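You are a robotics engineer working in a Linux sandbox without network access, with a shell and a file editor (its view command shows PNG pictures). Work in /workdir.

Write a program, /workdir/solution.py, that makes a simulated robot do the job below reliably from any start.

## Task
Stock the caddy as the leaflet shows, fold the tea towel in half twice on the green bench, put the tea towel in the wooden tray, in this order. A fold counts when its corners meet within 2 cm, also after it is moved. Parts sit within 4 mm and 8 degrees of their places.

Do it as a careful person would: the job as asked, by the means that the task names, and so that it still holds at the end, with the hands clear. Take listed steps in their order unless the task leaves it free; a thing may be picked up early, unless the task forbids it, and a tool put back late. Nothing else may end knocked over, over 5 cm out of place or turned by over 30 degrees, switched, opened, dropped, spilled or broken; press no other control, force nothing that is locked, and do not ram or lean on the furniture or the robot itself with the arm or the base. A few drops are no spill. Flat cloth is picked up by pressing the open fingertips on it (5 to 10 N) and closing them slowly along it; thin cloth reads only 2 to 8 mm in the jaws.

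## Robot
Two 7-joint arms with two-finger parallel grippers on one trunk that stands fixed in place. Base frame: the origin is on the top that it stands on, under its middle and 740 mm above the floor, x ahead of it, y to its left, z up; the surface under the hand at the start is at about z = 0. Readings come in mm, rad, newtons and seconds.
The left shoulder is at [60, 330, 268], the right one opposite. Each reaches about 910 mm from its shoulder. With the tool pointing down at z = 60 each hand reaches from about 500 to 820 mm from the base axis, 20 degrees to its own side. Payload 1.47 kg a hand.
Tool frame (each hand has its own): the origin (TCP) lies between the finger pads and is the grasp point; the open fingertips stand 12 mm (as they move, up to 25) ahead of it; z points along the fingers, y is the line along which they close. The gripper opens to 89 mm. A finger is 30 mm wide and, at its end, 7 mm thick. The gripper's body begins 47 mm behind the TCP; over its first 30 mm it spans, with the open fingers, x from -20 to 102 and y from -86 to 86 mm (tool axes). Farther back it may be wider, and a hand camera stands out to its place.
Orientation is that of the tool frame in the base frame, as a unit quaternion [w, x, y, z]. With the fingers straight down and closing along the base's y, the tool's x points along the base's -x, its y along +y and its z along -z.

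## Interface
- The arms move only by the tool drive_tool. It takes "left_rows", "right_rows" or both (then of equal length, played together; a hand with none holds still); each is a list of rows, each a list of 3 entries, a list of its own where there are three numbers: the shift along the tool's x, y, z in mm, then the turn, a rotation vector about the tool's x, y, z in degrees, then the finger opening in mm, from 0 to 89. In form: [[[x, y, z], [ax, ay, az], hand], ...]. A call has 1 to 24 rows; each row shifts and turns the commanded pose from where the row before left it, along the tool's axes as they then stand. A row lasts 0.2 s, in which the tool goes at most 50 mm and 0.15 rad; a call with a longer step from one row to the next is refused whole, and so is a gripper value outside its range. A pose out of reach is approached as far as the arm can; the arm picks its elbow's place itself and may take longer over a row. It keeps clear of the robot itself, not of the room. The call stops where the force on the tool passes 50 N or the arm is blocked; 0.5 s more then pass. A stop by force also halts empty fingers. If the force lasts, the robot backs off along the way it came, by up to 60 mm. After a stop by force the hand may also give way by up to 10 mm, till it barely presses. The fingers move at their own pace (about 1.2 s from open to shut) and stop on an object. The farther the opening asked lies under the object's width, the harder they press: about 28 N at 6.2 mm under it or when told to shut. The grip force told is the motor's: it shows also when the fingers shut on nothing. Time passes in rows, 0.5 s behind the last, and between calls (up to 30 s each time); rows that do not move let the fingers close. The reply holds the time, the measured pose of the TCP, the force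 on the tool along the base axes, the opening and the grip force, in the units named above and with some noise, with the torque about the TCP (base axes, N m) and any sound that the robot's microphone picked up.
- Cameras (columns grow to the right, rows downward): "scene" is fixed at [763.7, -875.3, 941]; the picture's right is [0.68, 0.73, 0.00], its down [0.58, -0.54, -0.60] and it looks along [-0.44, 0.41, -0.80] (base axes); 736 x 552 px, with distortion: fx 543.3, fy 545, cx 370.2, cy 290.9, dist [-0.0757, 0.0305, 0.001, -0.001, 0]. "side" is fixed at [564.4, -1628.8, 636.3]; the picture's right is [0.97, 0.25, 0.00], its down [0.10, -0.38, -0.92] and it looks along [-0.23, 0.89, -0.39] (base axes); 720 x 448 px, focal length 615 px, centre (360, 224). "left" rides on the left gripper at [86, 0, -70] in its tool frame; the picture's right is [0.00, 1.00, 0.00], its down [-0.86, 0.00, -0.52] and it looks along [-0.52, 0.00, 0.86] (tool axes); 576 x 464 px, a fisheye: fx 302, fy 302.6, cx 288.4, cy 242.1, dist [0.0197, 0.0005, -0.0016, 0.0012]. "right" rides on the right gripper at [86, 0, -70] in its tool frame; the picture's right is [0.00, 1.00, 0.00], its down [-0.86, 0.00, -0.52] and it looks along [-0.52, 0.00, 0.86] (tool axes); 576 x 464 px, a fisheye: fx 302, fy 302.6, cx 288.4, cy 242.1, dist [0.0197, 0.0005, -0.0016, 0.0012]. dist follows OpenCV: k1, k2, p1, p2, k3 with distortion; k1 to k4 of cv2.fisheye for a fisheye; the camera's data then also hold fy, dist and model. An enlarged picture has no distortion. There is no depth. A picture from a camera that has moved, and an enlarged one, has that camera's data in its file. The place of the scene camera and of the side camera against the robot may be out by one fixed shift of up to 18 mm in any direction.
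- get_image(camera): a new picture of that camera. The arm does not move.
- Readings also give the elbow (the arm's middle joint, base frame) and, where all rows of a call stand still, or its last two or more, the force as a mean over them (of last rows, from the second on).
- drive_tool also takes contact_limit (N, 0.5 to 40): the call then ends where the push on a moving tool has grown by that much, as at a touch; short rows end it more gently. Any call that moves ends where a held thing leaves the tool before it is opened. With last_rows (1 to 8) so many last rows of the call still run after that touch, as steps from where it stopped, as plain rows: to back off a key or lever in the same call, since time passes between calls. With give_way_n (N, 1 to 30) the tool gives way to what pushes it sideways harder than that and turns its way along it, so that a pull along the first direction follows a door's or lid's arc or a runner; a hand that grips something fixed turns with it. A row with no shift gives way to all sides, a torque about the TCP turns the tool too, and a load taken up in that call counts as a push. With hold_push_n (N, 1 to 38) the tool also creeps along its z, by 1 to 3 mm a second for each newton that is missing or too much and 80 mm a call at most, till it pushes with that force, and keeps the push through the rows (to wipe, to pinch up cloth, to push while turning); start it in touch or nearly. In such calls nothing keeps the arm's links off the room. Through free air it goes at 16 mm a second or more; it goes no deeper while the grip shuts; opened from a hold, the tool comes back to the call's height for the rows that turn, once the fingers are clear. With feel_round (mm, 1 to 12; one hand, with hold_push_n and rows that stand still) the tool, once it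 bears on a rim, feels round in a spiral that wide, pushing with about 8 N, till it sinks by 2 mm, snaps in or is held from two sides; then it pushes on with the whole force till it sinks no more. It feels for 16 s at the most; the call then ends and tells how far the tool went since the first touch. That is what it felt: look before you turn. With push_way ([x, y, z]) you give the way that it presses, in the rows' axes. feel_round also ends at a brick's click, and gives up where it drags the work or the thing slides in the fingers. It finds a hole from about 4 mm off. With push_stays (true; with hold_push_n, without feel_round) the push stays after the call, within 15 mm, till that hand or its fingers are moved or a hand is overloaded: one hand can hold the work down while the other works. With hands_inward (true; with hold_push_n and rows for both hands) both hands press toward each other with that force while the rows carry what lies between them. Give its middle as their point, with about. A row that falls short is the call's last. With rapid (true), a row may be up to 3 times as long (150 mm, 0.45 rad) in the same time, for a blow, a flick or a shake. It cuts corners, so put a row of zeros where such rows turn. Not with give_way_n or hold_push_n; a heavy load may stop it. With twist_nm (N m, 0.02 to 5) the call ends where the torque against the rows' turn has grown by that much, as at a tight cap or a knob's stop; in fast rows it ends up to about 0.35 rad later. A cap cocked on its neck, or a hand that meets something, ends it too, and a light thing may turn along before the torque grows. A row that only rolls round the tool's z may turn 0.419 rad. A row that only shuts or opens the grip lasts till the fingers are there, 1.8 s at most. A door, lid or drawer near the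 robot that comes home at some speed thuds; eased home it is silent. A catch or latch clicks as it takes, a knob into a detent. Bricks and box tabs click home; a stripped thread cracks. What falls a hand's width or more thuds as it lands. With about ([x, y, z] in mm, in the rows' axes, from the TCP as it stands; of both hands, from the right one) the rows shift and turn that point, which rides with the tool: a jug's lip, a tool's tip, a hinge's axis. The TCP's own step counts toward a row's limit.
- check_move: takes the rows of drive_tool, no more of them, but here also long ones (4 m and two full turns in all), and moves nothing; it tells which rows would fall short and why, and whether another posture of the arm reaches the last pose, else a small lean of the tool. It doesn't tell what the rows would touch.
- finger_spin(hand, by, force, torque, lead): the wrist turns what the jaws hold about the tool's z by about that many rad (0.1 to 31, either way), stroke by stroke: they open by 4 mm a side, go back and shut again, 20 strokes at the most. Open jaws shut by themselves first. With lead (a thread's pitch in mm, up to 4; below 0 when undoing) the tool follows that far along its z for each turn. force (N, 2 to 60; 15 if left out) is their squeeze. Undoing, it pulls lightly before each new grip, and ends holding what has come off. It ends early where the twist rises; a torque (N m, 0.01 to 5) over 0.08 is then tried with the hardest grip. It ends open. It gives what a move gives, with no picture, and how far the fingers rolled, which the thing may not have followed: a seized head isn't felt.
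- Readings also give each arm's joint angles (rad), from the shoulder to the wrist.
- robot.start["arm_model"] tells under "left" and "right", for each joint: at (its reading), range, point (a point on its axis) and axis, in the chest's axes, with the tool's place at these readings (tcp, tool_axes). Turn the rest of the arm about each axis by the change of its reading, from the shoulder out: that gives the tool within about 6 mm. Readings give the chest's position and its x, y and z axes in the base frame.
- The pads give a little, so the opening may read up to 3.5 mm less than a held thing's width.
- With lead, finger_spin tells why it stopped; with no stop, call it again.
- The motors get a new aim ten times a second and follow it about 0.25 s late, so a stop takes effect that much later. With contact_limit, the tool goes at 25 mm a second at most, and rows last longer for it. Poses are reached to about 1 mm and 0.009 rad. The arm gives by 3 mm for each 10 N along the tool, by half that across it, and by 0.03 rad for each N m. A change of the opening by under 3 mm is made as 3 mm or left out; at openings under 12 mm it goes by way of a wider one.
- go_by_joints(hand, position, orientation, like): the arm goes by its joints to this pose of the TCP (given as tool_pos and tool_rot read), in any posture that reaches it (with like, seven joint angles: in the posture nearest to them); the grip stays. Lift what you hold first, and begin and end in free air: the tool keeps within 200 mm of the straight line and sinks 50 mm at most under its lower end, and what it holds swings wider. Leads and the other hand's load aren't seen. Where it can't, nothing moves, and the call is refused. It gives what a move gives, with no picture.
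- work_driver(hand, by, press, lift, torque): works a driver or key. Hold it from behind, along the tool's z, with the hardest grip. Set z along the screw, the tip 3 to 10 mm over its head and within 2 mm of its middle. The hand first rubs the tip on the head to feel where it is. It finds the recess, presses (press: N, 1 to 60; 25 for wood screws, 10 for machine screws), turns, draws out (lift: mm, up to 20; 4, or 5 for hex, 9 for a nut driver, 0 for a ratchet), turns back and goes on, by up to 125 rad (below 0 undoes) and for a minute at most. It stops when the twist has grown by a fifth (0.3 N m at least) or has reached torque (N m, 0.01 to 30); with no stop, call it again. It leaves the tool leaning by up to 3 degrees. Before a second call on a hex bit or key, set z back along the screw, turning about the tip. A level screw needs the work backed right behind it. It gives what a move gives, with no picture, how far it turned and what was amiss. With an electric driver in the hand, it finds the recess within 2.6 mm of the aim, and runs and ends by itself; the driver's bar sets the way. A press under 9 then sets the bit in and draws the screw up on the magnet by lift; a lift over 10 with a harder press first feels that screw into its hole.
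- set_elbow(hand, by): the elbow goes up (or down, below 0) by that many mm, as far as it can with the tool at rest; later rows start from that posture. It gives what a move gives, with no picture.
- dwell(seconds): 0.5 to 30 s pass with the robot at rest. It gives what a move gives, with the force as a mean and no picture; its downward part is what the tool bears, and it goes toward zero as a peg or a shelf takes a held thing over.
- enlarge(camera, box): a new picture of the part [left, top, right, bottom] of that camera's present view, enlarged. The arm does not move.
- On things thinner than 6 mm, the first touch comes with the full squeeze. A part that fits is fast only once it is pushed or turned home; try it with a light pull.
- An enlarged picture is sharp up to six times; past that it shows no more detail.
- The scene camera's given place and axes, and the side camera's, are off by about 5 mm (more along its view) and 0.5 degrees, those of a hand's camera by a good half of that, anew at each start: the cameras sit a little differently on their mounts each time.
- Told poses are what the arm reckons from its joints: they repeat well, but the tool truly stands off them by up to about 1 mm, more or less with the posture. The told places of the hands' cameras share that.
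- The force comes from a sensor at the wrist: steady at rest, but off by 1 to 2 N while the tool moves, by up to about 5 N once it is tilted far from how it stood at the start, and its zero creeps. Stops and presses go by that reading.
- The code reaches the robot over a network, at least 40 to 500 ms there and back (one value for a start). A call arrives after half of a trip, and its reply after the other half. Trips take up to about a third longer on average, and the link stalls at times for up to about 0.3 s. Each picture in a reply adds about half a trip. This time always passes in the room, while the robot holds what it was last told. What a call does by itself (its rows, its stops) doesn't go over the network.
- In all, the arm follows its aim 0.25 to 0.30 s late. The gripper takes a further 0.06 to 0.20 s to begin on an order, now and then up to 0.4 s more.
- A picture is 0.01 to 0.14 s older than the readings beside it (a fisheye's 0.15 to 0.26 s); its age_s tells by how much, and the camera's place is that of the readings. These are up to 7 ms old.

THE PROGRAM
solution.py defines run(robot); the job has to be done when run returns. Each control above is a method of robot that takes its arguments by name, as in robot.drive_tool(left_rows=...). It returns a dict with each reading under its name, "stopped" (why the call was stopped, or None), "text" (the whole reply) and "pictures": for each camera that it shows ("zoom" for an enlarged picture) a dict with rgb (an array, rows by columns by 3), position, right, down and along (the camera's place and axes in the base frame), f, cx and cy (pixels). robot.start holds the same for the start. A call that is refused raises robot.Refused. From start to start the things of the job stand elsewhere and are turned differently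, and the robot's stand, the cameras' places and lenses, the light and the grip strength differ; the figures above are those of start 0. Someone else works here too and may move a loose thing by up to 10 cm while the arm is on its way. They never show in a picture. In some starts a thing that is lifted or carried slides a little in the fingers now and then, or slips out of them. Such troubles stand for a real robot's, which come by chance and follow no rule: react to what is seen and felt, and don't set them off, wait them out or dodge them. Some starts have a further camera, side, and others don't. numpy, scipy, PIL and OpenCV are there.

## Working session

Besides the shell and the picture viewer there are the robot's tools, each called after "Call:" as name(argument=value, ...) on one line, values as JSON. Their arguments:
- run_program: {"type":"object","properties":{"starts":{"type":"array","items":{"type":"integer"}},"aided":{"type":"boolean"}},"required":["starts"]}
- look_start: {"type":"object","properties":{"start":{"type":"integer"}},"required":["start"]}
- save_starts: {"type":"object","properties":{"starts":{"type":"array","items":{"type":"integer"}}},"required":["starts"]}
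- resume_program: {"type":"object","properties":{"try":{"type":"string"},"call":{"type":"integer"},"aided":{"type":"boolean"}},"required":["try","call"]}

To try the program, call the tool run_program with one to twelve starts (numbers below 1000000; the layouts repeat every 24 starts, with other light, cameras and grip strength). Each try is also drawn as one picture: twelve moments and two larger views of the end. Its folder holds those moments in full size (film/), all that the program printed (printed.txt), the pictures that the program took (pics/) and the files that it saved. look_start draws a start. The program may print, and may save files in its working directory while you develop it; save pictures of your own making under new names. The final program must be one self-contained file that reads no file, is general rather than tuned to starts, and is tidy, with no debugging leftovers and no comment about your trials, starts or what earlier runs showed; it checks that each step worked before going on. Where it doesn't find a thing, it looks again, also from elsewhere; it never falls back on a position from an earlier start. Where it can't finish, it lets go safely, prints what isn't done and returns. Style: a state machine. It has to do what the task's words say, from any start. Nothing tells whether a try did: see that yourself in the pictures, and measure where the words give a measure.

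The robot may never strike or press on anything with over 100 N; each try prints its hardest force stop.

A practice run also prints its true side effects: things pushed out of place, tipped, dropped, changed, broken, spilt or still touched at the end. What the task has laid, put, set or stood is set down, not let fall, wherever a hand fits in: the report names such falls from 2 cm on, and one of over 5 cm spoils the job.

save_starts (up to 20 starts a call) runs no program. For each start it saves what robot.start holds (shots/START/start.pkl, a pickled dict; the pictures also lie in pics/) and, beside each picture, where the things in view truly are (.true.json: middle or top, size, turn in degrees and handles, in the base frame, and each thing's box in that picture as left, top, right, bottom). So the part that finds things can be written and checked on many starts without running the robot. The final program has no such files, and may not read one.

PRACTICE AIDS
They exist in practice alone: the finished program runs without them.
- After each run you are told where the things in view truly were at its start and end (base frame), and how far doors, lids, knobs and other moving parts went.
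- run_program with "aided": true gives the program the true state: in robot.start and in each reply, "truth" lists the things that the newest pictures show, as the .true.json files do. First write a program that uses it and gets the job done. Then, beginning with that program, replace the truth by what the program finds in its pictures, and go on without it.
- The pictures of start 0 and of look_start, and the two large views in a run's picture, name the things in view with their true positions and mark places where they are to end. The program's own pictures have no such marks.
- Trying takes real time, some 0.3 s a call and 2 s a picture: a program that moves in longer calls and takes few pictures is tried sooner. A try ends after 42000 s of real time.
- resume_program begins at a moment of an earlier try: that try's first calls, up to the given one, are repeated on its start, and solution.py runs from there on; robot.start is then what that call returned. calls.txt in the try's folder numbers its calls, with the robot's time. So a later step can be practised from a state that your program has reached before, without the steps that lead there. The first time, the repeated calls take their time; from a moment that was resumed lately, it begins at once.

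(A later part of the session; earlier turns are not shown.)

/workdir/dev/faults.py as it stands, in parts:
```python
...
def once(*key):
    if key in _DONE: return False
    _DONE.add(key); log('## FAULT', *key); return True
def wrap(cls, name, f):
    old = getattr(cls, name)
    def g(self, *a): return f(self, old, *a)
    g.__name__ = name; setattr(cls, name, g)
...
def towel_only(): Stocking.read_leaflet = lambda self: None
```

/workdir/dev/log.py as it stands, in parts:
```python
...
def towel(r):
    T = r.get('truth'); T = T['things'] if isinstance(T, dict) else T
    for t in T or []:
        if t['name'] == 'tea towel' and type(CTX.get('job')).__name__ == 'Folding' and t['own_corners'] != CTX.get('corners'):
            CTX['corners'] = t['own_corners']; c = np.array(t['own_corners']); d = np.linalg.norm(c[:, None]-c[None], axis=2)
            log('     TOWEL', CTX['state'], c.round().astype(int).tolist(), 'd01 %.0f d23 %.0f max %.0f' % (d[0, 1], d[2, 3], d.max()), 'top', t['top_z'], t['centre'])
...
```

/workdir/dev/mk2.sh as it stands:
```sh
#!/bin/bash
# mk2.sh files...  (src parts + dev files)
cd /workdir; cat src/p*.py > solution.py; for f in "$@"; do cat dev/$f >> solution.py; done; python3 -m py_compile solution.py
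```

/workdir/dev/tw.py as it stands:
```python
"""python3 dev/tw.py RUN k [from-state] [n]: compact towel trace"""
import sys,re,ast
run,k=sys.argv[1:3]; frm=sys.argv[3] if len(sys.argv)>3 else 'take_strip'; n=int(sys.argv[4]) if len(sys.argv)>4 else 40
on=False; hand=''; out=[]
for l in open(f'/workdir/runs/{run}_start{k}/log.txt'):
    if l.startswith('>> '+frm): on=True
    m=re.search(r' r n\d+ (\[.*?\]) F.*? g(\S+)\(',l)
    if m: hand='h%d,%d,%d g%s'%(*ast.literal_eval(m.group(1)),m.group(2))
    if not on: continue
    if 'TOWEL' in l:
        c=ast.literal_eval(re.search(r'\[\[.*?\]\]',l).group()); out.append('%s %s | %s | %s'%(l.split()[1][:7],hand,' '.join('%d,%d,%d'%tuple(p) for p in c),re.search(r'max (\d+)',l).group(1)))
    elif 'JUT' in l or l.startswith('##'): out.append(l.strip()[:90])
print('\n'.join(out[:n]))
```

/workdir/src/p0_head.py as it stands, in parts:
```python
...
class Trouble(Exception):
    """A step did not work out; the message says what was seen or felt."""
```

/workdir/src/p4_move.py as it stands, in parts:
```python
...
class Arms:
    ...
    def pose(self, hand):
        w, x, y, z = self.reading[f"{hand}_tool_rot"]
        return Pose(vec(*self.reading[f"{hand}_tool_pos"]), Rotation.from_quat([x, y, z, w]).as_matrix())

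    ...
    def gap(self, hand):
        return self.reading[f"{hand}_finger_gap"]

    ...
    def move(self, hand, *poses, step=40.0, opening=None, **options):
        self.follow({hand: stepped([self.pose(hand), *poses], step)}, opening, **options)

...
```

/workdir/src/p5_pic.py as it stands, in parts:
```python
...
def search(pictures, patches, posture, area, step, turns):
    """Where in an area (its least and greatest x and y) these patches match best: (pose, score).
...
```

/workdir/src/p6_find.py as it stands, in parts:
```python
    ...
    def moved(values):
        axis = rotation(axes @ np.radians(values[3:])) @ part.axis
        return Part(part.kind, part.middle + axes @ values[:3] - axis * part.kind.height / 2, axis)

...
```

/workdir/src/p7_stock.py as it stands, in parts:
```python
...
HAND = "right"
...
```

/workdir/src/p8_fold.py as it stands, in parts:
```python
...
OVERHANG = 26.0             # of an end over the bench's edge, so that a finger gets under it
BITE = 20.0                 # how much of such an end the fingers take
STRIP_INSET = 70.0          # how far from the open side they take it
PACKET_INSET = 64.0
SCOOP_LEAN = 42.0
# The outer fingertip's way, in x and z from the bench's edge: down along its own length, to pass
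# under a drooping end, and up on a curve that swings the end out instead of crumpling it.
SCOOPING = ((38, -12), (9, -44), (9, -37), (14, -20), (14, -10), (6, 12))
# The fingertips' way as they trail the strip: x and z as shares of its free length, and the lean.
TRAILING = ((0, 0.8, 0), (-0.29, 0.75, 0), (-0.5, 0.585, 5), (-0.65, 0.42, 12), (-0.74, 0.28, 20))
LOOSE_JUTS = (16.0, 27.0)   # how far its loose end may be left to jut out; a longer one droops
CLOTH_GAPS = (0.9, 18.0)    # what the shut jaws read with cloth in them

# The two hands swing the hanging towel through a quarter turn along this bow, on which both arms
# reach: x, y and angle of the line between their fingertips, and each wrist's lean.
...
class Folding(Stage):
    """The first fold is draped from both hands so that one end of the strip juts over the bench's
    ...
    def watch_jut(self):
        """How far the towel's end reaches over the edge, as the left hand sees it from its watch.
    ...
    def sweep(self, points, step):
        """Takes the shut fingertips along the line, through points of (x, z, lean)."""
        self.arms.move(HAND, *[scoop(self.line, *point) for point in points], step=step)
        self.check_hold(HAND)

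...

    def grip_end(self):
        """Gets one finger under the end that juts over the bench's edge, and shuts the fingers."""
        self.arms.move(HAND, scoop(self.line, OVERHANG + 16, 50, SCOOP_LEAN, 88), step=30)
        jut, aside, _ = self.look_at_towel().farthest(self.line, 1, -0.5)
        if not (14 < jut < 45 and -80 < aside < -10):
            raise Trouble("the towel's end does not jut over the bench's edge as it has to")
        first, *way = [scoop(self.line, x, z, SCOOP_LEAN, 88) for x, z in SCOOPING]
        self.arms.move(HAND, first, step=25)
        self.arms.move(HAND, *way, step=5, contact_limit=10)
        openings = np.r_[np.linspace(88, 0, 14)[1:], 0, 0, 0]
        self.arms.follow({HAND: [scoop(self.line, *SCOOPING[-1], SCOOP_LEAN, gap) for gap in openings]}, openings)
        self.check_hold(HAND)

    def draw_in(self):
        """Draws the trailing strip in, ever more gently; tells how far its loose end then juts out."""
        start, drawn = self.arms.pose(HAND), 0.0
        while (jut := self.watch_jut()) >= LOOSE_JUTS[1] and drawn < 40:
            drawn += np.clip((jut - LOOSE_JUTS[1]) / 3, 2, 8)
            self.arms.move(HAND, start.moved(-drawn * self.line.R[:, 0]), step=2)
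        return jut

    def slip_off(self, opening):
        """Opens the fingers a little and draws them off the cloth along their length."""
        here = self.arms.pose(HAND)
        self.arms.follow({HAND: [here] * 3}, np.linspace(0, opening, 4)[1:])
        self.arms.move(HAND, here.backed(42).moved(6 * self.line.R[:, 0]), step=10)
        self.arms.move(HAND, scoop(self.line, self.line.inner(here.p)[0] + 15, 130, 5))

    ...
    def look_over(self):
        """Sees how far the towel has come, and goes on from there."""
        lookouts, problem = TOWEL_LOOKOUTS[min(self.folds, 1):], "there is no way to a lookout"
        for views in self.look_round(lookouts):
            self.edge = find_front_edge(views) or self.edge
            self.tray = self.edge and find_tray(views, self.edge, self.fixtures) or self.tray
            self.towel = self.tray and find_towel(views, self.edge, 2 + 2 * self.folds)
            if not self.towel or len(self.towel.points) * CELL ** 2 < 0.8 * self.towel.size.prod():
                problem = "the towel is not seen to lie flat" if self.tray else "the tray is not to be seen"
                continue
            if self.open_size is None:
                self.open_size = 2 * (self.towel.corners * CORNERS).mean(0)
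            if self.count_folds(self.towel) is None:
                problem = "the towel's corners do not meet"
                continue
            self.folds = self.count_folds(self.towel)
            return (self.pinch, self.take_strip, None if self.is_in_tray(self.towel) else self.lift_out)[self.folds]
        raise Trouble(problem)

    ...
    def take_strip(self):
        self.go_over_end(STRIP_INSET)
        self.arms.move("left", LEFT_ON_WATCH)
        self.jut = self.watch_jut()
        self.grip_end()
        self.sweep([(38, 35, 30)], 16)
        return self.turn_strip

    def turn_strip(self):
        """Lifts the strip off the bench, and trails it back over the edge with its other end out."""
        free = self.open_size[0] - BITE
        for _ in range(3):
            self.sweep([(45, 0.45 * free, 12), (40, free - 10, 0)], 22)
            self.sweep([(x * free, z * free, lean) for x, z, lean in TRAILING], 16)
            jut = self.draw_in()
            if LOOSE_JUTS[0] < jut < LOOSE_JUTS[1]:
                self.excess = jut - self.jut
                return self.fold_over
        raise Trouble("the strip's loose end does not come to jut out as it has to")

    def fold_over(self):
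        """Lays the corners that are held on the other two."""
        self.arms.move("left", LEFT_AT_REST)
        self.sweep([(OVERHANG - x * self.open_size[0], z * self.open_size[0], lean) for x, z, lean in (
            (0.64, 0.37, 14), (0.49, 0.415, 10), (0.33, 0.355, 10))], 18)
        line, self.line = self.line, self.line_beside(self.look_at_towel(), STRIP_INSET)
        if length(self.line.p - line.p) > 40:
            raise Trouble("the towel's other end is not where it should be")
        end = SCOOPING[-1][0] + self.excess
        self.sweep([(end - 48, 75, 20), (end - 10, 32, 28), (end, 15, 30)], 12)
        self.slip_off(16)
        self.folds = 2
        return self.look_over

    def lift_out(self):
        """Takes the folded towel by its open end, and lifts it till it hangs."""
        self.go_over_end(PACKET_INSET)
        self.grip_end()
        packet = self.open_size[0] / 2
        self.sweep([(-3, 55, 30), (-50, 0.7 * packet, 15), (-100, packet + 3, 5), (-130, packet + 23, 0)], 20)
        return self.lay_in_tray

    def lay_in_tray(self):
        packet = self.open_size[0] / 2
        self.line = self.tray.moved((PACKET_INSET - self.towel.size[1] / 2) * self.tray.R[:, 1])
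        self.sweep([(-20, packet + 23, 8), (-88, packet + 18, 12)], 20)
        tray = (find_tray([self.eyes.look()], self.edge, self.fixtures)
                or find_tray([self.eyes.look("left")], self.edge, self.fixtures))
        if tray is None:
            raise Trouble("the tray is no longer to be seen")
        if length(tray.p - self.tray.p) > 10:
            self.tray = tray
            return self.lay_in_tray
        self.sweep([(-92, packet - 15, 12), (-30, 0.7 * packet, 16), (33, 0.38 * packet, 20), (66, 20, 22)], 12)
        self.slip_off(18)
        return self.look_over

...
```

View /workdir/tmp/a.png

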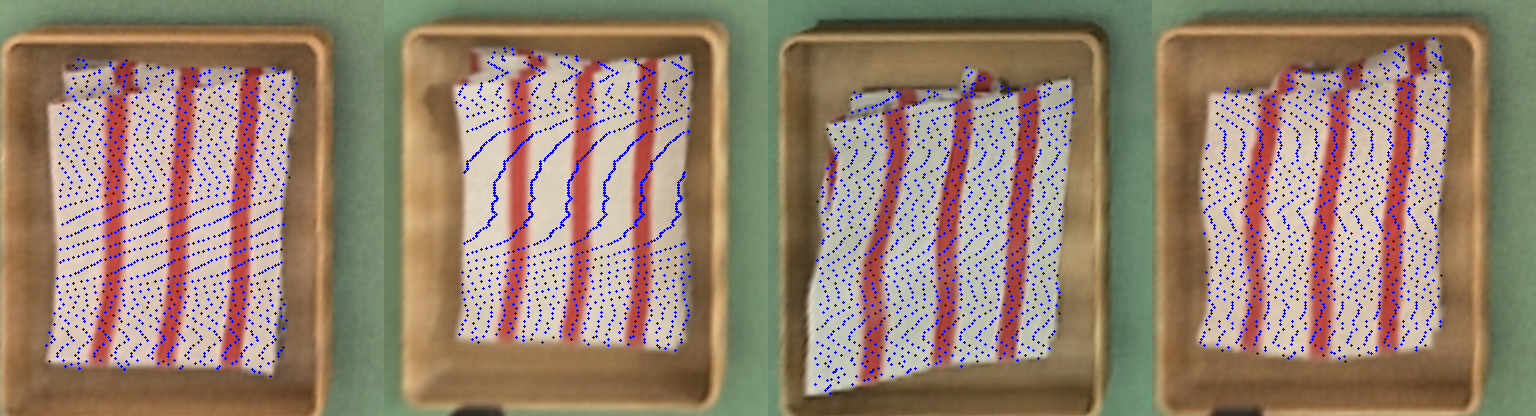

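```bash
cd /workdir && python3 - <<'EOF'
p='src/p8_fold.py'; s=open(p).read()
def rep(a,b):
    global s
    assert s.count(a)==1,a; s=s.replace(a,b)
rep('''BITE = 20.0                 # how much of such an end the fingers take
STRIP_INSET = 70.0          # how far from the open side they take it
PACKET_INSET = 64.0
''','''STRIP_BITE, PACKET_BITE = 20.0, 27.0        # how much of such an end the fingers take
STRIP_INSET, PACKET_INSET = 70.0, 64.0      # how far from the open side they take it
''')
rep('''# under a drooping end, and up on a curve that swings the end out instead of crumpling it.
SCOOPING = ((38, -12), (9, -44), (9, -37), (14, -20), (14, -10), (6, 12))
''','''# under a drooping end, and up on a curve that swings the end out instead of crumpling it. Under
# the packet, whose lowest layer juts out less, it keeps closer to the bench.
STRIP_SCOOP = ((38, -12), (9, -44), (9, -37), (14, -20), (14, -10), (6, 12))
PACKET_SCOOP = ((38, -12), (9, -44), (9, -37), (10, -22), (8, -10), (6, 0), (-1, 11))
''')
rep('''CLOTH_GAPS = (0.9, 18.0)    # what the shut jaws read with cloth in them
''','''CLOTH_GAPS = (0.9, 18.0)    # what the shut jaws read with cloth in them
FOUR_LAYERS = 3.6           # and what they read at least with all of the packet's layers
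''')
rep('def grip_end(self):','def grip_end(self, scooping):')
rep('for x, z in SCOOPING]','for x, z in scooping]')
rep('*SCOOPING[-1], SCOOP_LEAN','*scooping[-1], SCOOP_LEAN')
rep('''        self.grip_end()
        self.sweep([(38, 35, 30)], 16)''','''        self.grip_end(STRIP_SCOOP)
        self.sweep([(38, 35, 30)], 16)''')
rep('free = self.open_size[0] - BITE','free = self.open_size[0] - STRIP_BITE')
rep('end = SCOOPING[-1][0] + self.excess','end = STRIP_SCOOP[-1][0] + self.excess')
rep('''        self.grip_end()
        packet = self.open_size[0] / 2
        self.sweep([(-3, 55, 30), (-50, 0.7 * packet, 15), (-100, packet + 3, 5), (-130, packet + 23, 0)], 20)
''','''        self.grip_end(PACKET_SCOOP)
        if self.arms.gap(HAND) < FOUR_LAYERS:
            self.sweep([(*STRIP_SCOOP[-1], SCOOP_LEAN)], 2)     # the end then juts out further
            self.slip_off(16)
            raise Trouble("not all four layers are in the fingers")
        free = self.open_size[0] / 2 - PACKET_BITE
        self.sweep([(-10, 55, 30), (-55, 0.79 * free, 15), (-100, free + 23, 5), (-130, free + 43, 0)], 20)
''')
rep('''        packet = self.open_size[0] / 2
        self.line = self.tray''','''        free = self.open_size[0] / 2 - PACKET_BITE
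        self.line = self.tray''')
rep('[(-20, packet + 23, 8), (-88, packet + 18, 12)]','[(-20, free + 43, 8), (-88, free + 38, 12)]')
rep('[(-92, packet - 15, 12), (-30, 0.7 * packet, 16), (33, 0.38 * packet, 20), (66, 20, 22)]','[(-92, free + 5, 12), (-33, 0.79 * free, 16), (27, 0.43 * free, 20), (59, 20, 22)]')
rep('< 0.8 * self.towel.size.prod()','< 0.83 * self.towel.size.prod()')
open(p,'w').write(s)
EOF
sed -n 1,200p dev/faults.py | tail -32
```

```text
def no_way(kind):
    wrap(Stocking, 'take_on', lambda s, old, e, h: False if h and e[0][0].kind.name == kind and ('aside', kind) not in _DONE else old(s, e, h))
    def f(s, old):
        once('aside', kind); return old(s)
    wrap(Stocking, 'set_aside', f)
def trouble(cls, state, kind=None):
    def f(s, old):
        if (kind is None or s.part.kind.name == kind) and once(state, kind): raise Trouble('injected')
        return old(s)
    wrap(cls, state, f)
def drop(state, kind, shift=(0, 0, 0), tilt=0):
    def f(s, old):
        if s.part.kind.name == kind and once('drop', state, kind):
            h = s.arms.pose(HAND)
            s.arms.move(HAND, Pose(h.p + shift, rotation(np.radians((0, tilt, 0))) @ h.R), step=10)
            s.arms.grip(HAND, s.width + 8); raise Trouble('dropped')
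        return old(s)
    wrap(Stocking, state, f)
def after_grip(state):
    def f(s, old):
        old(s)
        if CTX['state'] == state and once('grip', state): raise Trouble('injected')
    wrap(Folding, 'grip_end', f)
_run2 = run
def run(robot):
    T = robot.start['truth']; T = T['things'] if isinstance(T, dict) else T
    c = [t for t in T if t['name'] == 'paint caddy'][0]; c = np.array(c.get('centre', c.get('middle')))[:2]
    k = _CAD[min(_CAD, key=lambda p: np.abs(c - p).sum())]
    exec(FAULTS[k])
    _run2(robot)
def caddy_only(): Folding.begin = lambda self: None
def towel_only(): Stocking.read_leaflet = lambda self: None
```

```bash
cd /workdir && cat > dev/pk2.py <<'EOF'

def until(test):
    globals()['LOOSE_JUTS'] = (0, 60)
    def draw_in(self):
        start, drawn = self.arms.pose(HAND), 0.0
        while True:
            jut = self.watch_jut(); c = CTX['corners'][3]
            if test(c) or drawn > 60: return jut
            drawn += 4 if c[2] < -30 else 2 if c[2] < -7 else 1
            self.arms.move(HAND, start.moved(-drawn * self.line.R[:, 0]), step=2)
    Folding.draw_in = draw_in
def short(x): until(lambda c: c[2] > -6 and c[0] <= x)
def droop(z): until(lambda c: c[2] > z)
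def miss_once():
    def f(s, old, sc):
        if sc is PACKET_SCOOP and once('miss'): sc = ((38, -12), (9, -44), (9, -37), (16, -20), (17, -10), (15, 3), (-1, 11))
        return old(s, sc)
    wrap(Folding, 'grip_end', f)
FAULTS = {k: 'towel_only(); ' + v for k, v in {
 100: 'short(532)', 101: 'short(531)', 102: 'short(530)', 103: 'short(529)',
 104: 'droop(-27)', 105: 'droop(-27)', 106: 'droop(-20)', 107: 'droop(-13)', 108: 'pass', 109: 'pass',
 110: 'short(534); miss_once()', 111: 'short(532); miss_once()'}.items()}
EOF
dev/mk2.sh log.py faults.py pk2.py
```

```text
(no output)
```

Call:
run_program(starts=[100,101,102,103,104,105,106,107,108,109,110,111], aided=true)

```text
start 100: the program ran to its end; ended at 193 s after 97 calls; force stops 0; side effects: none; picture: runs/034_start100/film.png
truly, at the start (base frame, mm): paint caddy middle [155.0, -664.0, 23.0], turned 78.0 degrees; rinsing beaker middle [307.0, -774.0, 35.0], turned 100.0 degrees; purple paint bottle middle [331.0, -856.0, 50.0], turned -142.0 degrees; orange paint bottle middle [398.0, -725.0, 50.0], turned -159.0 degrees; black paint bottle middle [317.0, -693.0, 50.0], turned 168.0 degrees; stubby brush middle [431.0, -611.0, 22.0], turned 112.0 degrees; stubby brush middle [416.0, -572.0, 22.0], turned 112.0 degrees; stubby brush middle [401.0, -533.0, 22.0], turned 112.0 degrees; tea towel middle [300.0, -306.0, 1.0], its own corners [[449.0, -121.0, 1.0], [166.0, -119.0, 1.0], [157.0, -482.0, 1.0], [441.0, -484.0, 1.0]], 100% lying open; green bench top [170.0, -280.0, 0.0], turned 90.0 degrees; towel tray top [320.0, 10.0, 5.0], turned 90.0 degrees; leaflet middle [-37.0, -630.0, 133.0], turned 90.0 degrees; wooden tray middle [320.0, 10.0, 15.0], turned 90.0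 degrees
truly, at the end (base frame, mm): paint caddy middle [155.0, -664.0, 23.0], turned 78.0 degrees; rinsing beaker middle [307.0, -774.0, 35.0], turned 100.0 degrees; purple paint bottle middle [331.0, -856.0, 50.0], turned -142.0 degrees; orange paint bottle middle [398.0, -725.0, 50.0], turned -159.0 degrees; black paint bottle middle [317.0, -693.0, 50.0], turned 168.0 degrees; stubby brush middle [431.0, -611.0, 22.0], turned 112.0 degrees; stubby brush middle [416.0, -572.0, 22.0], turned 112.0 degrees; stubby brush middle [401.0, -533.0, 22.0], turned 112.0 degrees; tea towel middle [320.0, 6.0, 9.0], its own corners [[412.0, -57.0, 11.0], [410.0, -51.0, 9.0], [409.0, -57.0, 8.0], [406.0, -61.0, 6.0]], 27% lying open; green bench top [170.0, -280.0, 0.0], turned 90.0 degrees; towel tray top [320.0, 10.0, 5.0], turned 90.0 degrees; wooden tray middle [320.0, 10.0, 15.0], turned 90.0 degrees

start 101: the program ran to its end; ended at 280 s after 150 calls; force stops 0; side effects: none; picture: runs/034_start101/film.png
truly, at the start (base frame, mm): paint caddy middle [169.0, -615.0, 23.0], turned 91.0 degrees; rinsing beaker middle [196.0, -850.0, 35.0], turned 82.0 degrees; purple paint bottle middle [465.0, -760.0, 50.0], turned -170.0 degrees; orange paint bottle middle [393.0, -692.0, 50.0], turned 168.0 degrees; black paint bottle middle [335.0, -712.0, 50.0], turned 172.0 degrees; stubby brush middle [430.0, -621.0, 22.0], turned 82.0 degrees; stubby brush middle [436.0, -580.0, 22.0], turned 82.0 degrees; stubby brush middle [442.0, -538.0, 22.0], turned 82.0 degrees; tea towel middle [300.0, -306.0, 1.0], its own corners [[449.0, -121.0, 1.0], [166.0, -119.0, 1.0], [157.0, -482.0, 1.0], [440.0, -485.0, 1.0]], 100% lying open; green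 bench top [170.0, -280.0, 0.0], turned 90.0 degrees; towel tray top [320.0, 10.0, 5.0], turned 90.0 degrees; leaflet middle [-44.0, -644.0, 133.0], turned 95.0 degrees; wooden tray middle [320.0, 10.0, 15.0], turned 90.0 degrees
truly, at the end (base frame, mm): paint caddy middle [169.0, -615.0, 23.0], turned 91.0 degrees; rinsing beaker middle [196.0, -850.0, 35.0], turned 82.0 degrees; purple paint bottle middle [465.0, -760.0, 50.0], turned -170.0 degrees; orange paint bottle middle [393.0, -692.0, 50.0], turned 168.0 degrees; black paint bottle middle [335.0, -712.0, 50.0], turned 172.0 degrees; stubby brush middle [430.0, -621.0, 22.0], turned 82.0 degrees; stubby brush middle [436.0, -580.0, 22.0], turned 82.0 degrees; stubby brush middle [442.0, -538.0, 22.0], turned 82.0 degrees; tea towel middle [445.0, -170.0, 5.0], its own corners [[536.0, -238.0, 5.0], [533.0, -229.0, 3.0], [534.0, -232.0, 1.0], [531.0, -239.0, 0.0]], 27% lying open; green bench top [170.0, -280.0, 0.0], turned 90.0 degrees; towel tray top [320.0, 10.0, 5.0], turned 90.0 degrees; wooden tray middle [320.0, 10.0, 15.0], turned 90.0 degrees

start 102: the program ran to its end; ended at 316 s after 151 calls; force stops 0; side effects: none; picture: runs/034_start102/film.png
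truly, at the start (base frame, mm): paint caddy middle [144.0, -642.0, 23.0], turned 84.0 degrees; rinsing beaker middle [298.0, -745.0, 35.0], turned 74.0 degrees; purple paint bottle middle [330.0, -871.0, 50.0], turned -179.0 degrees; orange paint bottle middle [452.0, -731.0, 50.0], turned -169.0 degrees; black paint bottle middle [381.0, -713.0, 50.0], turned -158.0 degrees; stubby brush middle [391.0, -611.0, 22.0], turned 57.0 degrees; stubby brush middle [414.0, -576.0, 22.0], turned 57.0 degrees; stubby brush middle [437.0, -541.0, 22.0], turned 57.0 degrees; tea towel middle [300.0, -306.0, 1.0], its own corners [[449.0, -121.0, 1.0], [166.0, -119.0, 1.0], [157.0, -482.0, 1.0], [441.0, -484.0, 1.0]], 100% lying open; green bench top [170.0, -280.0, 0.0], turned 90.0 degrees; towel tray top [320.0, 10.0, 5.0], turned 90.0 degrees; leaflet middle [-59.0, -673.0, 133.0], turned 89.0 degrees; wooden tray middle [320.0, 10.0, 15.0], turned 90.0 degrees
truly, at the end (base frame, mm): paint caddy middle [144.0, -642.0, 23.0], turned 84.0 degrees; rinsing beaker middle [298.0, -745.0, 35.0], turned 74.0 degrees; purple paint bottle middle [330.0, -871.0, 50.0], turned -179.0 degrees; orange paint bottle middle [452.0, -731.0, 50.0], turned -169.0 degrees; black paint bottle middle [381.0, -713.0, 50.0], turned -158.0 degrees; stubby brush middle [391.0, -611.0, 22.0], turned 57.0 degrees; stubby brush middle [414.0, -576.0, 22.0], turned 57.0 degrees; stubby brush middle [437.0, -541.0, 22.0], turned 57.0 degrees; tea towel middle [443.0, -168.0, 5.0], its own corners [[534.0, -235.0, 5.0], [532.0, -228.0, 4.0], [532.0, -231.0, 2.0], [530.0, -237.0, 0.0]], 27% lying open; green bench top [170.0, -280.0, 0.0], turned 90.0 degrees; towel tray top [320.0, 10.0, 5.0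], turned 90.0 degrees; wooden tray middle [320.0, 10.0, 15.0], turned 90.0 degrees

start 103: the program ran to its end; ended at 335 s after 152 calls; force stops 0; side effects: none; picture: runs/034_start103/film.png
truly, at the start (base frame, mm): paint caddy middle [219.0, -618.0, 23.0], turned 92.0 degrees; rinsing beaker middle [310.0, -783.0, 35.0], turned 95.0 degrees; purple paint bottle middle [396.0, -845.0, 50.0], turned 180.0 degrees; orange paint bottle middle [417.0, -736.0, 50.0], turned 161.0 degrees; black paint bottle middle [352.0, -685.0, 50.0], turned 157.0 degrees; stubby brush middle [406.0, -604.0, 22.0], turned 65.0 degrees; stubby brush middle [424.0, -566.0, 22.0], turned 65.0 degrees; stubby brush middle [442.0, -528.0, 22.0], turned 65.0 degrees; tea towel middle [300.0, -306.0, 1.0], its own corners [[449.0, -121.0, 1.0], [166.0, -119.0, 1.0], [157.0, -482.0, 1.0], [441.0, -484.0, 1.0]], 100% lying open; green bench top [170.0, -280.0, 0.0], turned 90.0 degrees; towel tray top [320.0, 10.0, 5.0], turned 90.0 degrees; wooden tray middle [320.0, 10.0, 15.0], turned 90.0 degrees; leaflet middle [-28.0, -660.0, 133.0], turned 89.0 degrees
truly, at the end (base frame, mm): paint caddy middle [219.0, -618.0, 23.0], turned 92.0 degrees; rinsing beaker middle [310.0, -783.0, 35.0], turned 95.0 degrees; purple paint bottle middle [396.0, -845.0, 50.0], turned 180.0 degrees; orange paint bottle middle [417.0, -736.0, 50.0], turned 161.0 degrees; black paint bottle middle [352.0, -685.0, 50.0], turned 157.0 degrees; stubby brush middle [406.0, -604.0, 22.0], turned 65.0 degrees; stubby brush middle [424.0, -566.0, 22.0], turned 65.0 degrees; stubby brush middle [442.0, -528.0, 22.0], turned 65.0 degrees; tea towel middle [441.0, -173.0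, 4.0], its own corners [[530.0, -241.0, 5.0], [530.0, -234.0, 4.0], [531.0, -237.0, 2.0], [528.0, -242.0, 1.0]], 28% lying open; green bench top [170.0, -280.0, 0.0], turned 90.0 degrees; towel tray top [320.0, 10.0, 5.0], turned 90.0 degrees; wooden tray middle [320.0, 10.0, 15.0], turned 90.0 degrees

start 104: the program ran to its end; ended at 182 s after 77 calls; force stops 0; side effects: none; picture: runs/034_start104/film.png
truly, at the start (base frame, mm): paint caddy middle [135.0, -666.0, 23.0], turned 89.0 degrees; rinsing beaker middle [273.0, -841.0, 35.0], turned 100.0 degrees; purple paint bottle middle [371.0, -847.0, 50.0], turned -162.0 degrees; orange paint bottle middle [477.0, -713.0, 50.0], turned -169.0 degrees; black paint bottle middle [267.0, -733.0, 50.0], turned -160.0 degrees; stubby brush middle [357.0, -630.0, 22.0], turned 94.0 degrees; stubby brush middle [354.0, -589.0, 22.0], turned 94.0 degrees; stubby brush middle [352.0, -547.0, 22.0], turned 94.0 degrees; tea towel middle [300.0, -306.0, 1.0], its own corners [[449.0, -121.0, 1.0], [166.0, -119.0, 1.0], [157.0, -482.0, 1.0], [440.0, -485.0, 1.0]], 100% lying open; green bench top [170.0, -280.0, 0.0], turned 90.0 degrees; towel tray top [320.0, 10.0, 5.0], turned 90.0 degrees; wooden tray middle [320.0, 10.0, 15.0], turned 90.0 degrees; leaflet middle [-57.0, -667.0, 133.0], turned 88.0 degrees
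truly, at the end (base frame, mm): paint caddy middle [135.0, -666.0, 23.0], turned 89.0 degrees; rinsing beaker middle [273.0, -841.0, 35.0], turned 100.0 degrees; purple paint bottle middle [371.0, -847.0, 50.0], turned -162.0 degrees; orange paint bottle middle [477.0, -713.0, 50.0], turned -169.0 degrees; black paint bottle middle [267.0, -733.0, 50.0], turned -160.0 degrees; stubby brush middle [357.0, -630.0, 22.0], turned 94.0 degrees; stubby brush middle [354.0, -589.0, 22.0], turned 94.0 degrees; stubby brush middle [352.0, -547.0, 22.0], turned 94.0 degrees; tea towel middle [340.0, 3.0, 11.0], its own corners [[428.0, -63.0, 19.0], [425.0, -56.0, 16.0], [429.0, -58.0, 18.0], [428.0, -66.0, 6.0]], 27% lying open; green bench top [170.0, -280.0, 0.0], turned 90.0 degrees; towel tray top [320.0, 10.0, 5.0], turned 90.0 degrees; wooden tray middle [320.0, 10.0, 15.0], turned 90.0 degrees

start 105: the program ran to its end; ended at 177 s after 77 calls; force stops 0; side effects: none; picture: runs/034_start105/film.png
truly, at the start (base frame, mm): paint caddy middle [178.0, -684.0, 23.0], turned 83.0 degrees; rinsing beaker middle [354.0, -740.0, 35.0], turned 63.0 degrees; purple paint bottle middle [305.0, -844.0, 50.0], turned -164.0 degrees; orange paint bottle middle [434.0, -734.0, 50.0], turned 160.0 degrees; black paint bottle middle [291.0, -612.0, 50.0], turned -154.0 degrees; stubby brush middle [407.0, -618.0, 22.0], turned 68.0 degrees; stubby brush middle [422.0, -579.0, 22.0], turned 68.0 degrees; stubby brush middle [438.0, -540.0, 22.0], turned 68.0 degrees; tea towel middle [300.0, -306.0, 1.0], its own corners [[449.0, -121.0, 1.0], [166.0, -119.0, 1.0], [157.0, -482.0, 1.0], [441.0, -484.0, 1.0]], 100% lying open; green bench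 top [170.0, -280.0, 0.0], turned 90.0 degrees; towel tray top [320.0, 10.0, 5.0], turned 90.0 degrees; leaflet middle [-30.0, -638.0, 133.0], turned 84.0 degrees; wooden tray middle [320.0, 10.0, 15.0], turned 90.0 degrees
truly, at the end (base frame, mm): paint caddy middle [178.0, -684.0, 23.0], turned 83.0 degrees; rinsing beaker middle [354.0, -740.0, 35.0], turned 63.0 degrees; purple paint bottle middle [305.0, -844.0, 50.0], turned -164.0 degrees; orange paint bottle middle [434.0, -734.0, 50.0], turned 160.0 degrees; black paint bottle middle [291.0, -612.0, 50.0], turned -154.0 degrees; stubby brush middle [407.0, -618.0, 22.0], turned 68.0 degrees; stubby brush middle [422.0, -579.0, 22.0], turned 68.0 degrees; stubby brush middle [438.0, -540.0, 22.0], turned 68.0 degrees; tea towel middle [314.0, 14.0, 16.0], its own corners [[407.0, -64.0, 24.0], [407.0, -55.0, 23.0], [405.0, -51.0, 11.0], [264.0, 66.0, 6.0]], 26% lying open; green bench top [170.0, -280.0, 0.0], turned 90.0 degrees; towel tray top [320.0, 10.0, 5.0], turned 90.0 degrees; wooden tray middle [320.0, 10.0, 15.0], turned 90.0 degrees

start 106: the program ran to its end; ended at 224 s after 83 calls; force stops 0; side effects: none; picture: runs/034_start106/film.png
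truly, at the start (base frame, mm): paint caddy middle [178.0, -628.0, 23.0], turned 94.0 degrees; rinsing beaker middle [213.0, -796.0, 35.0], turned 102.0 degrees; purple paint bottle middle [417.0, -809.0, 50.0], turned 150.0 degrees; orange paint bottle middle [431.0, -737.0, 50.0], turned 170.0 degrees; black paint bottle middle [348.0, -700.0, 50.0], turned 149.0 degrees; stubby brush middle [424.0, -620.0, 22.0], turned 76.0 degrees; stubby brush middle [434.0, -579.0, 22.0], turned 76.0 degrees; stubby brush middle [444.0, -539.0, 22.0], turned 76.0 degrees; tea towel middle [300.0, -306.0, 1.0], its own corners [[449.0, -121.0, 1.0], [166.0, -119.0, 1.0], [157.0, -482.0, 1.0], [440.0, -485.0, 1.0]], 100% lying open; green bench top [170.0, -280.0, 0.0], turned 90.0 degrees; towel tray top [320.0, 10.0, 5.0], turned 90.0 degrees; leaflet middle [-37.0, -640.0, 133.0], turned 82.0 degrees; wooden tray middle [320.0, 10.0, 15.0], turned 90.0 degrees
truly, at the end (base frame, mm): paint caddy middle [178.0, -628.0, 23.0], turned 94.0 degrees; rinsing beaker middle [213.0, -796.0, 35.0], turned 102.0 degrees; purple paint bottle middle [417.0, -809.0, 50.0], turned 150.0 degrees; orange paint bottle middle [431.0, -737.0, 50.0], turned 170.0 degrees; black paint bottle middle [348.0, -700.0, 50.0], turned 149.0 degrees; stubby brush middle [424.0, -620.0, 22.0], turned 76.0 degrees; stubby brush middle [434.0, -579.0, 22.0], turned 76.0 degrees; stubby brush middle [444.0, -539.0, 22.0], turned 76.0 degrees; tea towel middle [323.0, 5.0, 9.0], its own corners [[416.0, -60.0, 11.0], [413.0, -51.0, 9.0], [412.0, -58.0, 7.0], [409.0, -59.0, 6.0]], 27% lying open; green bench top [170.0, -280.0, 0.0], turned 90.0 degrees; towel tray top [320.0, 10.0, 5.0], turned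 90.0 degrees; wooden tray middle [320.0, 10.0, 15.0], turned 90.0 degrees

start 107: the program ran to its end; ended at 192 s after 83 calls; force stops 0; side effects: none; picture: runs/034_start107/film.png
truly, at the start (base frame, mm): paint caddy middle [218.0, -646.0, 23.0], turned 94.0 degrees; rinsing beaker middle [217.0, -836.0, 35.0], turned 80.0 degrees; purple paint bottle middle [400.0, -755.0, 50.0], turned -169.0 degrees; orange paint bottle middle [473.0, -705.0, 50.0], turned -171.0 degrees; black paint bottle middle [339.0, -705.0, 50.0], turned -173.0 degrees; stubby brush middle [406.0, -637.0, 22.0], turned 102.0 degrees; stubby brush middle [398.0, -596.0, 22.0], turned 102.0 degrees; stubby brush middle [389.0, -555.0, 22.0], turned 102.0 degrees; tea towel middle [300.0, -306.0, 1.0], its own corners [[449.0, -121.0, 1.0], [166.0, -119.0, 1.0], [157.0, -482.0, 1.0], [440.0, -485.0, 1.0]], 100% lying open; green bench top [170.0, -280.0, 0.0], turned 90.0 degrees; towel tray top [320.0, 10.0, 5.0], turned 90.0 degrees; leaflet middle [2.0, -726.0, 133.0], turned 80.0 degrees; wooden tray middle [320.0, 10.0, 15.0], turned 90.0 degrees
truly, at the end (base frame, mm): paint caddy middle [218.0, -646.0, 23.0], turned 94.0 degrees; rinsing beaker middle [217.0, -836.0, 35.0], turned 80.0 degrees; purple paint bottle middle [400.0, -755.0, 50.0], turned -169.0 degrees; orange paint bottle middle [473.0, -705.0, 50.0], turned -171.0 degrees; black paint bottle middle [339.0, -705.0, 50.0], turned -173.0 degrees; stubby brush middle [406.0, -637.0, 22.0], turned 102.0 degrees; stubby brush middle [398.0, -596.0, 22.0], turned 102.0 degrees; stubby brush middle [389.0, -555.0, 22.0], turned 102.0 degrees; tea towel middle [325.0, 10.0,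 9.0], its own corners [[414.0, -62.0, 10.0], [409.0, -56.0, 9.0], [412.0, -52.0, 8.0], [408.0, -62.0, 6.0]], 27% lying open; green bench top [170.0, -280.0, 0.0], turned 90.0 degrees; towel tray top [320.0, 10.0, 5.0], turned 90.0 degrees; wooden tray middle [320.0, 10.0, 15.0], turned 90.0 degrees

start 108: the program ran to its end; ended at 181 s after 83 calls; force stops 0; side effects: none; picture: runs/034_start108/film.png
truly, at the start (base frame, mm): paint caddy middle [203.0, -634.0, 23.0], turned 96.0 degrees; rinsing beaker middle [382.0, -751.0, 35.0], turned 69.0 degrees; purple paint bottle middle [334.0, -856.0, 50.0], turned -148.0 degrees; orange paint bottle middle [454.0, -737.0, 50.0], turned -162.0 degrees; black paint bottle middle [311.0, -682.0, 50.0], turned -144.0 degrees; stubby brush middle [451.0, -624.0, 22.0], turned 123.0 degrees; stubby brush middle [428.0, -589.0, 22.0], turned 123.0 degrees; stubby brush middle [405.0, -553.0, 22.0], turned 123.0 degrees; tea towel middle [300.0, -306.0, 1.0], its own corners [[449.0, -121.0, 1.0], [166.0, -119.0, 1.0], [157.0, -482.0, 1.0], [440.0, -485.0, 1.0]], 100% lying open; green bench top [170.0, -280.0, 0.0], turned 90.0 degrees; towel tray top [320.0, 10.0, 5.0], turned 90.0 degrees; leaflet middle [-49.0, -621.0, 133.0], turned 87.0 degrees; wooden tray middle [320.0, 10.0, 15.0], turned 90.0 degrees
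truly, at the end (base frame, mm): paint caddy middle [203.0, -634.0, 23.0], turned 96.0 degrees; rinsing beaker middle [382.0, -751.0, 35.0], turned 69.0 degrees; purple paint bottle middle [334.0, -856.0, 50.0], turned -148.0 degrees; orange paint bottle middle [454.0, -737.0, 50.0], turned -162.0 degrees; black paint bottle middle [311.0, -682.0, 50.0], turned -144.0 degrees; stubby brush middle [451.0, -624.0, 22.0], turned 123.0 degrees; stubby brush middle [428.0, -589.0, 22.0], turned 123.0 degrees; stubby brush middle [405.0, -553.0, 22.0], turned 123.0 degrees; tea towel middle [324.0, 7.0, 9.0], its own corners [[415.0, -60.0, 11.0], [412.0, -54.0, 9.0], [411.0, -57.0, 8.0], [408.0, -62.0, 6.0]], 27% lying open; green bench top [170.0, -280.0, 0.0], turned 90.0 degrees; towel tray top [320.0, 10.0, 5.0], turned 90.0 degrees; wooden tray middle [320.0, 10.0, 15.0], turned 90.0 degrees

start 109: the program ran to its end; ended at 177 s after 83 calls; force stops 0; side effects: none; picture: runs/034_start109/film.png
truly, at the start (base frame, mm): paint caddy middle [225.0, -684.0, 23.0], turned 94.0 degrees; rinsing beaker middle [335.0, -772.0, 35.0], turned 97.0 degrees; purple paint bottle middle [461.0, -800.0, 50.0], turned 158.0 degrees; orange paint bottle middle [388.0, -683.0, 50.0], turned 170.0 degrees; black paint bottle middle [334.0, -698.0, 50.0], turned -171.0 degrees; stubby brush middle [422.0, -604.0, 22.0], turned 95.0 degrees; stubby brush middle [418.0, -562.0, 22.0], turned 95.0 degrees; stubby brush middle [414.0, -520.0, 22.0], turned 95.0 degrees; tea towel middle [300.0, -306.0, 1.0], its own corners [[449.0, -121.0, 1.0], [166.0, -119.0, 1.0], [157.0, -482.0, 1.0], [440.0, -485.0, 1.0]], 100% lying open; green bench top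 [170.0, -280.0, 0.0], turned 90.0 degrees; towel tray top [320.0, 10.0, 5.0], turned 90.0 degrees; leaflet middle [27.0, -632.0, 133.0], turned 85.0 degrees; wooden tray middle [320.0, 10.0, 15.0], turned 90.0 degrees
truly, at the end (base frame, mm): paint caddy middle [225.0, -684.0, 23.0], turned 94.0 degrees; rinsing beaker middle [335.0, -772.0, 35.0], turned 97.0 degrees; purple paint bottle middle [461.0, -800.0, 50.0], turned 158.0 degrees; orange paint bottle middle [388.0, -683.0, 50.0], turned 170.0 degrees; black paint bottle middle [334.0, -698.0, 50.0], turned -171.0 degrees; stubby brush middle [422.0, -604.0, 22.0], turned 95.0 degrees; stubby brush middle [418.0, -562.0, 22.0], turned 95.0 degrees; stubby brush middle [414.0, -520.0, 22.0], turned 95.0 degrees; tea towel middle [324.0, 5.0, 9.0], its own corners [[415.0, -63.0, 10.0], [414.0, -55.0, 9.0], [411.0, -60.0, 7.0], [409.0, -63.0, 6.0]], 27% lying open; green bench top [170.0, -280.0, 0.0], turned 90.0 degrees; towel tray top [320.0, 10.0, 5.0], turned 90.0 degrees; wooden tray middle [320.0, 10.0, 15.0], turned 90.0 degrees

start 110: the program ran to its end; ended at 229 s after 94 calls; force stops 0; side effects: none; picture: runs/034_start110/film.png
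truly, at the start (base frame, mm): paint caddy middle [169.0, -638.0, 23.0], turned 72.0 degrees; rinsing beaker middle [205.0, -842.0, 35.0], turned 52.0 degrees; purple paint bottle middle [400.0, -802.0, 50.0], turned 161.0 degrees; orange paint bottle middle [447.0, -728.0, 50.0], turned -178.0 degrees; black paint bottle middle [311.0, -707.0, 50.0], turned 155.0 degrees; stubby brush middle [382.0, -618.0, 22.0], turned 68.0 degrees; stubby brush middle [398.0, -579.0, 22.0], turned 68.0 degrees; stubby brush middle [413.0, -540.0, 22.0], turned 68.0 degrees; tea towel middle [300.0, -306.0, 1.0], its own corners [[449.0, -121.0, 1.0], [166.0, -119.0, 1.0], [157.0, -482.0, 1.0], [440.0, -485.0, 1.0]], 100% lying open; green bench top [170.0, -280.0, 0.0], turned 90.0 degrees; towel tray top [320.0, 10.0, 5.0], turned 90.0 degrees; leaflet middle [-52.0, -625.0, 133.0], turned 90.0 degrees; wooden tray middle [320.0, 10.0, 15.0], turned 90.0 degrees
truly, at the end (base frame, mm): paint caddy middle [169.0, -638.0, 23.0], turned 72.0 degrees; rinsing beaker middle [205.0, -842.0, 35.0], turned 52.0 degrees; purple paint bottle middle [400.0, -802.0, 50.0], turned 161.0 degrees; orange paint bottle middle [447.0, -728.0, 50.0], turned -178.0 degrees; black paint bottle middle [311.0, -707.0, 50.0], turned 155.0 degrees; stubby brush middle [382.0, -618.0, 22.0], turned 68.0 degrees; stubby brush middle [398.0, -579.0, 22.0], turned 68.0 degrees; stubby brush middle [413.0, -540.0, 22.0], turned 68.0 degrees; tea towel middle [317.0, 1.0, 10.0], its own corners [[408.0, -62.0, 11.0], [406.0, -57.0, 9.0], [407.0, -56.0, 8.0], [402.0, -62.0, 6.0]], 27% lying open; green bench top [170.0, -280.0, 0.0], turned 90.0 degrees; towel tray top [320.0, 10.0, 5.0], turned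 90.0 degrees; wooden tray middle [320.0, 10.0, 15.0], turned 90.0 degrees

start 111: the program ran to its end; ended at 198 s after 92 calls; force stops 0; side effects: none; picture: runs/034_start111/film.png
truly, at the start (base frame, mm): paint caddy middle [171.0, -685.0, 23.0], turned 103.0 degrees; rinsing beaker middle [465.0, -712.0, 35.0], turned 69.0 degrees; purple paint bottle middle [351.0, -866.0, 50.0], turned 149.0 degrees; orange paint bottle middle [395.0, -726.0, 50.0], turned -175.0 degrees; black paint bottle middle [326.0, -681.0, 50.0], turned 170.0 degrees; stubby brush middle [392.0, -627.0, 22.0], turned 97.0 degrees; stubby brush middle [387.0, -585.0, 22.0], turned 97.0 degrees; stubby brush middle [382.0, -544.0, 22.0], turned 97.0 degrees; tea towel middle [300.0, -306.0, 1.0], its own corners [[449.0, -121.0, 1.0], [166.0, -119.0, 1.0], [157.0, -482.0, 1.0], [440.0, -485.0, 1.0]], 100% lying open; green bench top [170.0, -280.0, 0.0], turned 90.0 degrees; towel tray top [320.0, 10.0, 5.0], turned 90.0 degrees; leaflet middle [-29.0, -668.0, 133.0], turned 89.0 degrees; wooden tray middle [320.0, 10.0, 15.0], turned 90.0 degrees
truly, at the end (base frame, mm): paint caddy middle [171.0, -685.0, 23.0], turned 103.0 degrees; rinsing beaker middle [465.0, -712.0, 35.0], turned 69.0 degrees; purple paint bottle middle [351.0, -866.0, 50.0], turned 149.0 degrees; orange paint bottle middle [395.0, -726.0, 50.0], turned -175.0 degrees; black paint bottle middle [326.0, -681.0, 50.0], turned 170.0 degrees; stubby brush middle [392.0, -627.0, 22.0], turned 97.0 degrees; stubby brush middle [387.0, -585.0, 22.0], turned 97.0 degrees; stubby brush middle [382.0, -544.0, 22.0], turned 97.0 degrees; tea towel middle [315.0, 8.0, 10.0],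 its own corners [[406.0, -63.0, 10.0], [402.0, -56.0, 9.0], [404.0, -52.0, 8.0], [395.0, -62.0, 6.0]], 27% lying open; green bench top [170.0, -280.0, 0.0], turned 90.0 degrees; towel tray top [320.0, 10.0, 5.0], turned 90.0 degrees; wooden tray middle [320.0, 10.0, 15.0], turned 90.0 degrees
```

```bash
cd /workdir
cat > tmp/j2.py <<'EOF'
import sys,re,ast,glob
for f in sorted(glob.glob('/workdir/runs/%s_*/log.txt'%sys.argv[1])):
    st='';c=None;out=[];g='';last=''
    for l in open(f):
        if l.startswith('>>'): st=l.split()[1]
        m=re.search(r' r n\d+ (\[.*?\]) F(\[.*?\]) g(\S+)\(',l)
        if m:
            g=m.group(3)
            if st=='lift_out' and float(g)<15 and not out[-1].startswith('g'): out.append('g'+g)
            if st=='lift_out' and 'stopped' in l: out.append('STOP')
        if 'TOWEL' in l: c=ast.literal_eval(re.search(r'\[\[.*?\]\]',l).group()); mx=re.search(r'max (\d+)',l).group(1)
        if 'JUT' in l:
            if st=='take_strip': out.append('A%s'%l.split()[1])
            else: last='B%s[%d,%d]'%(l.split()[1],c[3][0],c[3][2])
        if l.startswith('>> fold_over'): out.append(last)
        if l.startswith('>> lift_out') and len(out)<12: out.append('| bench %s top%d bot%d,%d'%(mx,c[0][0],c[3][0],c[3][2]))
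        if l.startswith('## PRINT') and len(out)<12: out.append('!'+l[9:42].strip())
        if l.startswith('>> lay_in'): out.append('hang '+mx)
    print(f.split('/')[3][-3:],*out[:11],'end',mx)
EOF
python3 tmp/j2.py 034; python3 dev/tw.py 034 105 lift_out 3;  python3 dev/tw.py 034 104 lift_out 3
```

```text
100 A29.9 B18.0[532,-1] | bench 12 top541 bot533,-2 g4.3 hang 15 !Done: the caddy is stocked, and t end 11
101 A24.0 B12.9[531,-1] | bench 11 top536 bot531,0 !lift_out: the towel's end does no | bench 11 top536 bot531,0 !lift_out: the towel's end does no | bench 11 top536 bot531,0 !lift_out: the towel's end does no | bench 11 top536 bot531,0 !lift_out: the towel's end does no | bench 11 top536 bot531,0 end 11
102 A30.9 B12.9[530,0] | bench 10 top534 bot530,0 !lift_out: the towel's end does no | bench 10 top534 bot530,0 !lift_out: the towel's end does no | bench 10 top534 bot530,0 !lift_out: the towel's end does no | bench 10 top534 bot530,0 !lift_out: the towel's end does no | bench 10 top534 bot530,0 end 10
103 A28.5 B5.5[527,1] | bench 9 top530 bot528,1 !lift_out: the towel's end does no | bench 9 top530 bot528,1 !lift_out: the towel's end does no | bench 9 top530 bot528,1 !lift_out: the towel's end does no | bench 9 top530 bot528,1 !lift_out: the towel's end does no | bench 9 top530 bot528,1 end 9
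104 A30.9 B34.9[536,-23] | bench 23 top549 bot533,-25 g6.3 hang 53 !Done: the caddy is stocked, and t end 14
105 A21.8 B27.8[535,-24] | bench 21 top547 bot531,-27 g12.7 hang 219 !Done: the caddy is stocked, and t end 194
106 A32.2 B35.2[540,-14] | bench 15 top547 bot537,-21 g10.4 hang 14 !Done: the caddy is stocked, and t end 10
107 A26.8 B30.8[537,-7] | bench 12 top547 bot537,-8 g4.3 hang 25 !Done: the caddy is stocked, and t end 11
108 A29.3 B26.3[539,-9] | bench 11 top547 bot539,-13 g4.4 hang 18 !Done: the caddy is stocked, and t end 9
109 A29.4 B23.4[536,-5] | bench 11 top546 bot538,-7 g4.5 hang 16 !Done: the caddy is stocked, and t end 10
110 A28.9 B17.8[534,-5] | bench 10 top541 bot535,-5 g4.0 hang 18 !Done: the caddy is stocked, and t end 8
111 A24.2 B20.2[532,-2] | bench 12 top543 bot533,-2 g4.3 hang 22 !Done: the caddy is stocked, and t end 14
lift_ou h493,-168,49 g88.7 | 541,-230,45 538,-221,43 544,-227,30 547,-224,13 | 33
lift_ou h534,-169,28 g12.7 | 543,-233,37 541,-224,35 545,-225,29 546,-221,-9 | 48
lift_ou h389,-169,221 g11.6 | 383,-234,232 385,-225,229 392,-227,225 407,-138,37 | 219
lift_ou h493,-177,49 g88.4 | 536,-238,45 533,-231,42 543,-229,29 544,-235,18 | 28
lift_ou h534,-177,28 g6.3 | 536,-238,46 535,-232,41 544,-230,13 544,-229,-2 | 49
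lift_ou h388,-176,220 g6.3 | 376,-237,232 380,-230,230 406,-230,213 417,-227,200 | 53
```

```bash
cd /workdir && python3 - <<'EOF'
p='src/p8_fold.py'; s=open(p).read()
def rep(a,b):
    global s
    assert s.count(a)==1,a; s=s.replace(a,b)
rep('LOOSE_JUTS = (16.0, 27.0) ','LOOSE_JUTS = (15.0, 25.0) ')
rep('np.clip((jut - LOOSE_JUTS[1]) / 3, 2, 8)','np.clip((jut - LOOSE_JUTS[1]) / 3.5, 1, 8)')
rep('and drawn < 40:','and drawn < 45:')
rep('if not (14 < jut < 45','if not (7 < jut < 45')
open(p,'w').write(s)
p='dev/pk2.py'; s=open(p).read()
s=s[:s.index('def miss_once')]+'''def miss_once(x):
    def f(s, old, sc):
        if sc is PACKET_SCOOP and once('miss'):
            x0 = CTX['corners'][3][0] - s.line.p[0] + x
            sc = ((38, -12), (x0, -30), (x0, -10), (x0, -1), (x0 - 4, 3), (-1, 11))
        return old(s, sc)
    wrap(Folding, 'grip_end', f)
def redo():
    def f(s, old):
        r = old(s); return 0 if once('redo') else r
    wrap(Folding, 'draw_in', f)
FAULTS = {k: 'towel_only(); ' + v for k, v in {
 100: 'miss_once(0)', 101: 'miss_once(1)', 102: 'miss_once(2)', 103: 'miss_once(3.5)',
 104: 'redo()', 105: 'pass', 106: 'redo()', 107: 'pass', 108: 'short(531)', 109: 'short(530)',
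 110: 'pass', 111: 'pass'}.items()}
'''
open(p,'w').write(s)
EOF
dev/mk2.sh log.py faults.py pk2.py
```

```text
(no output)
```

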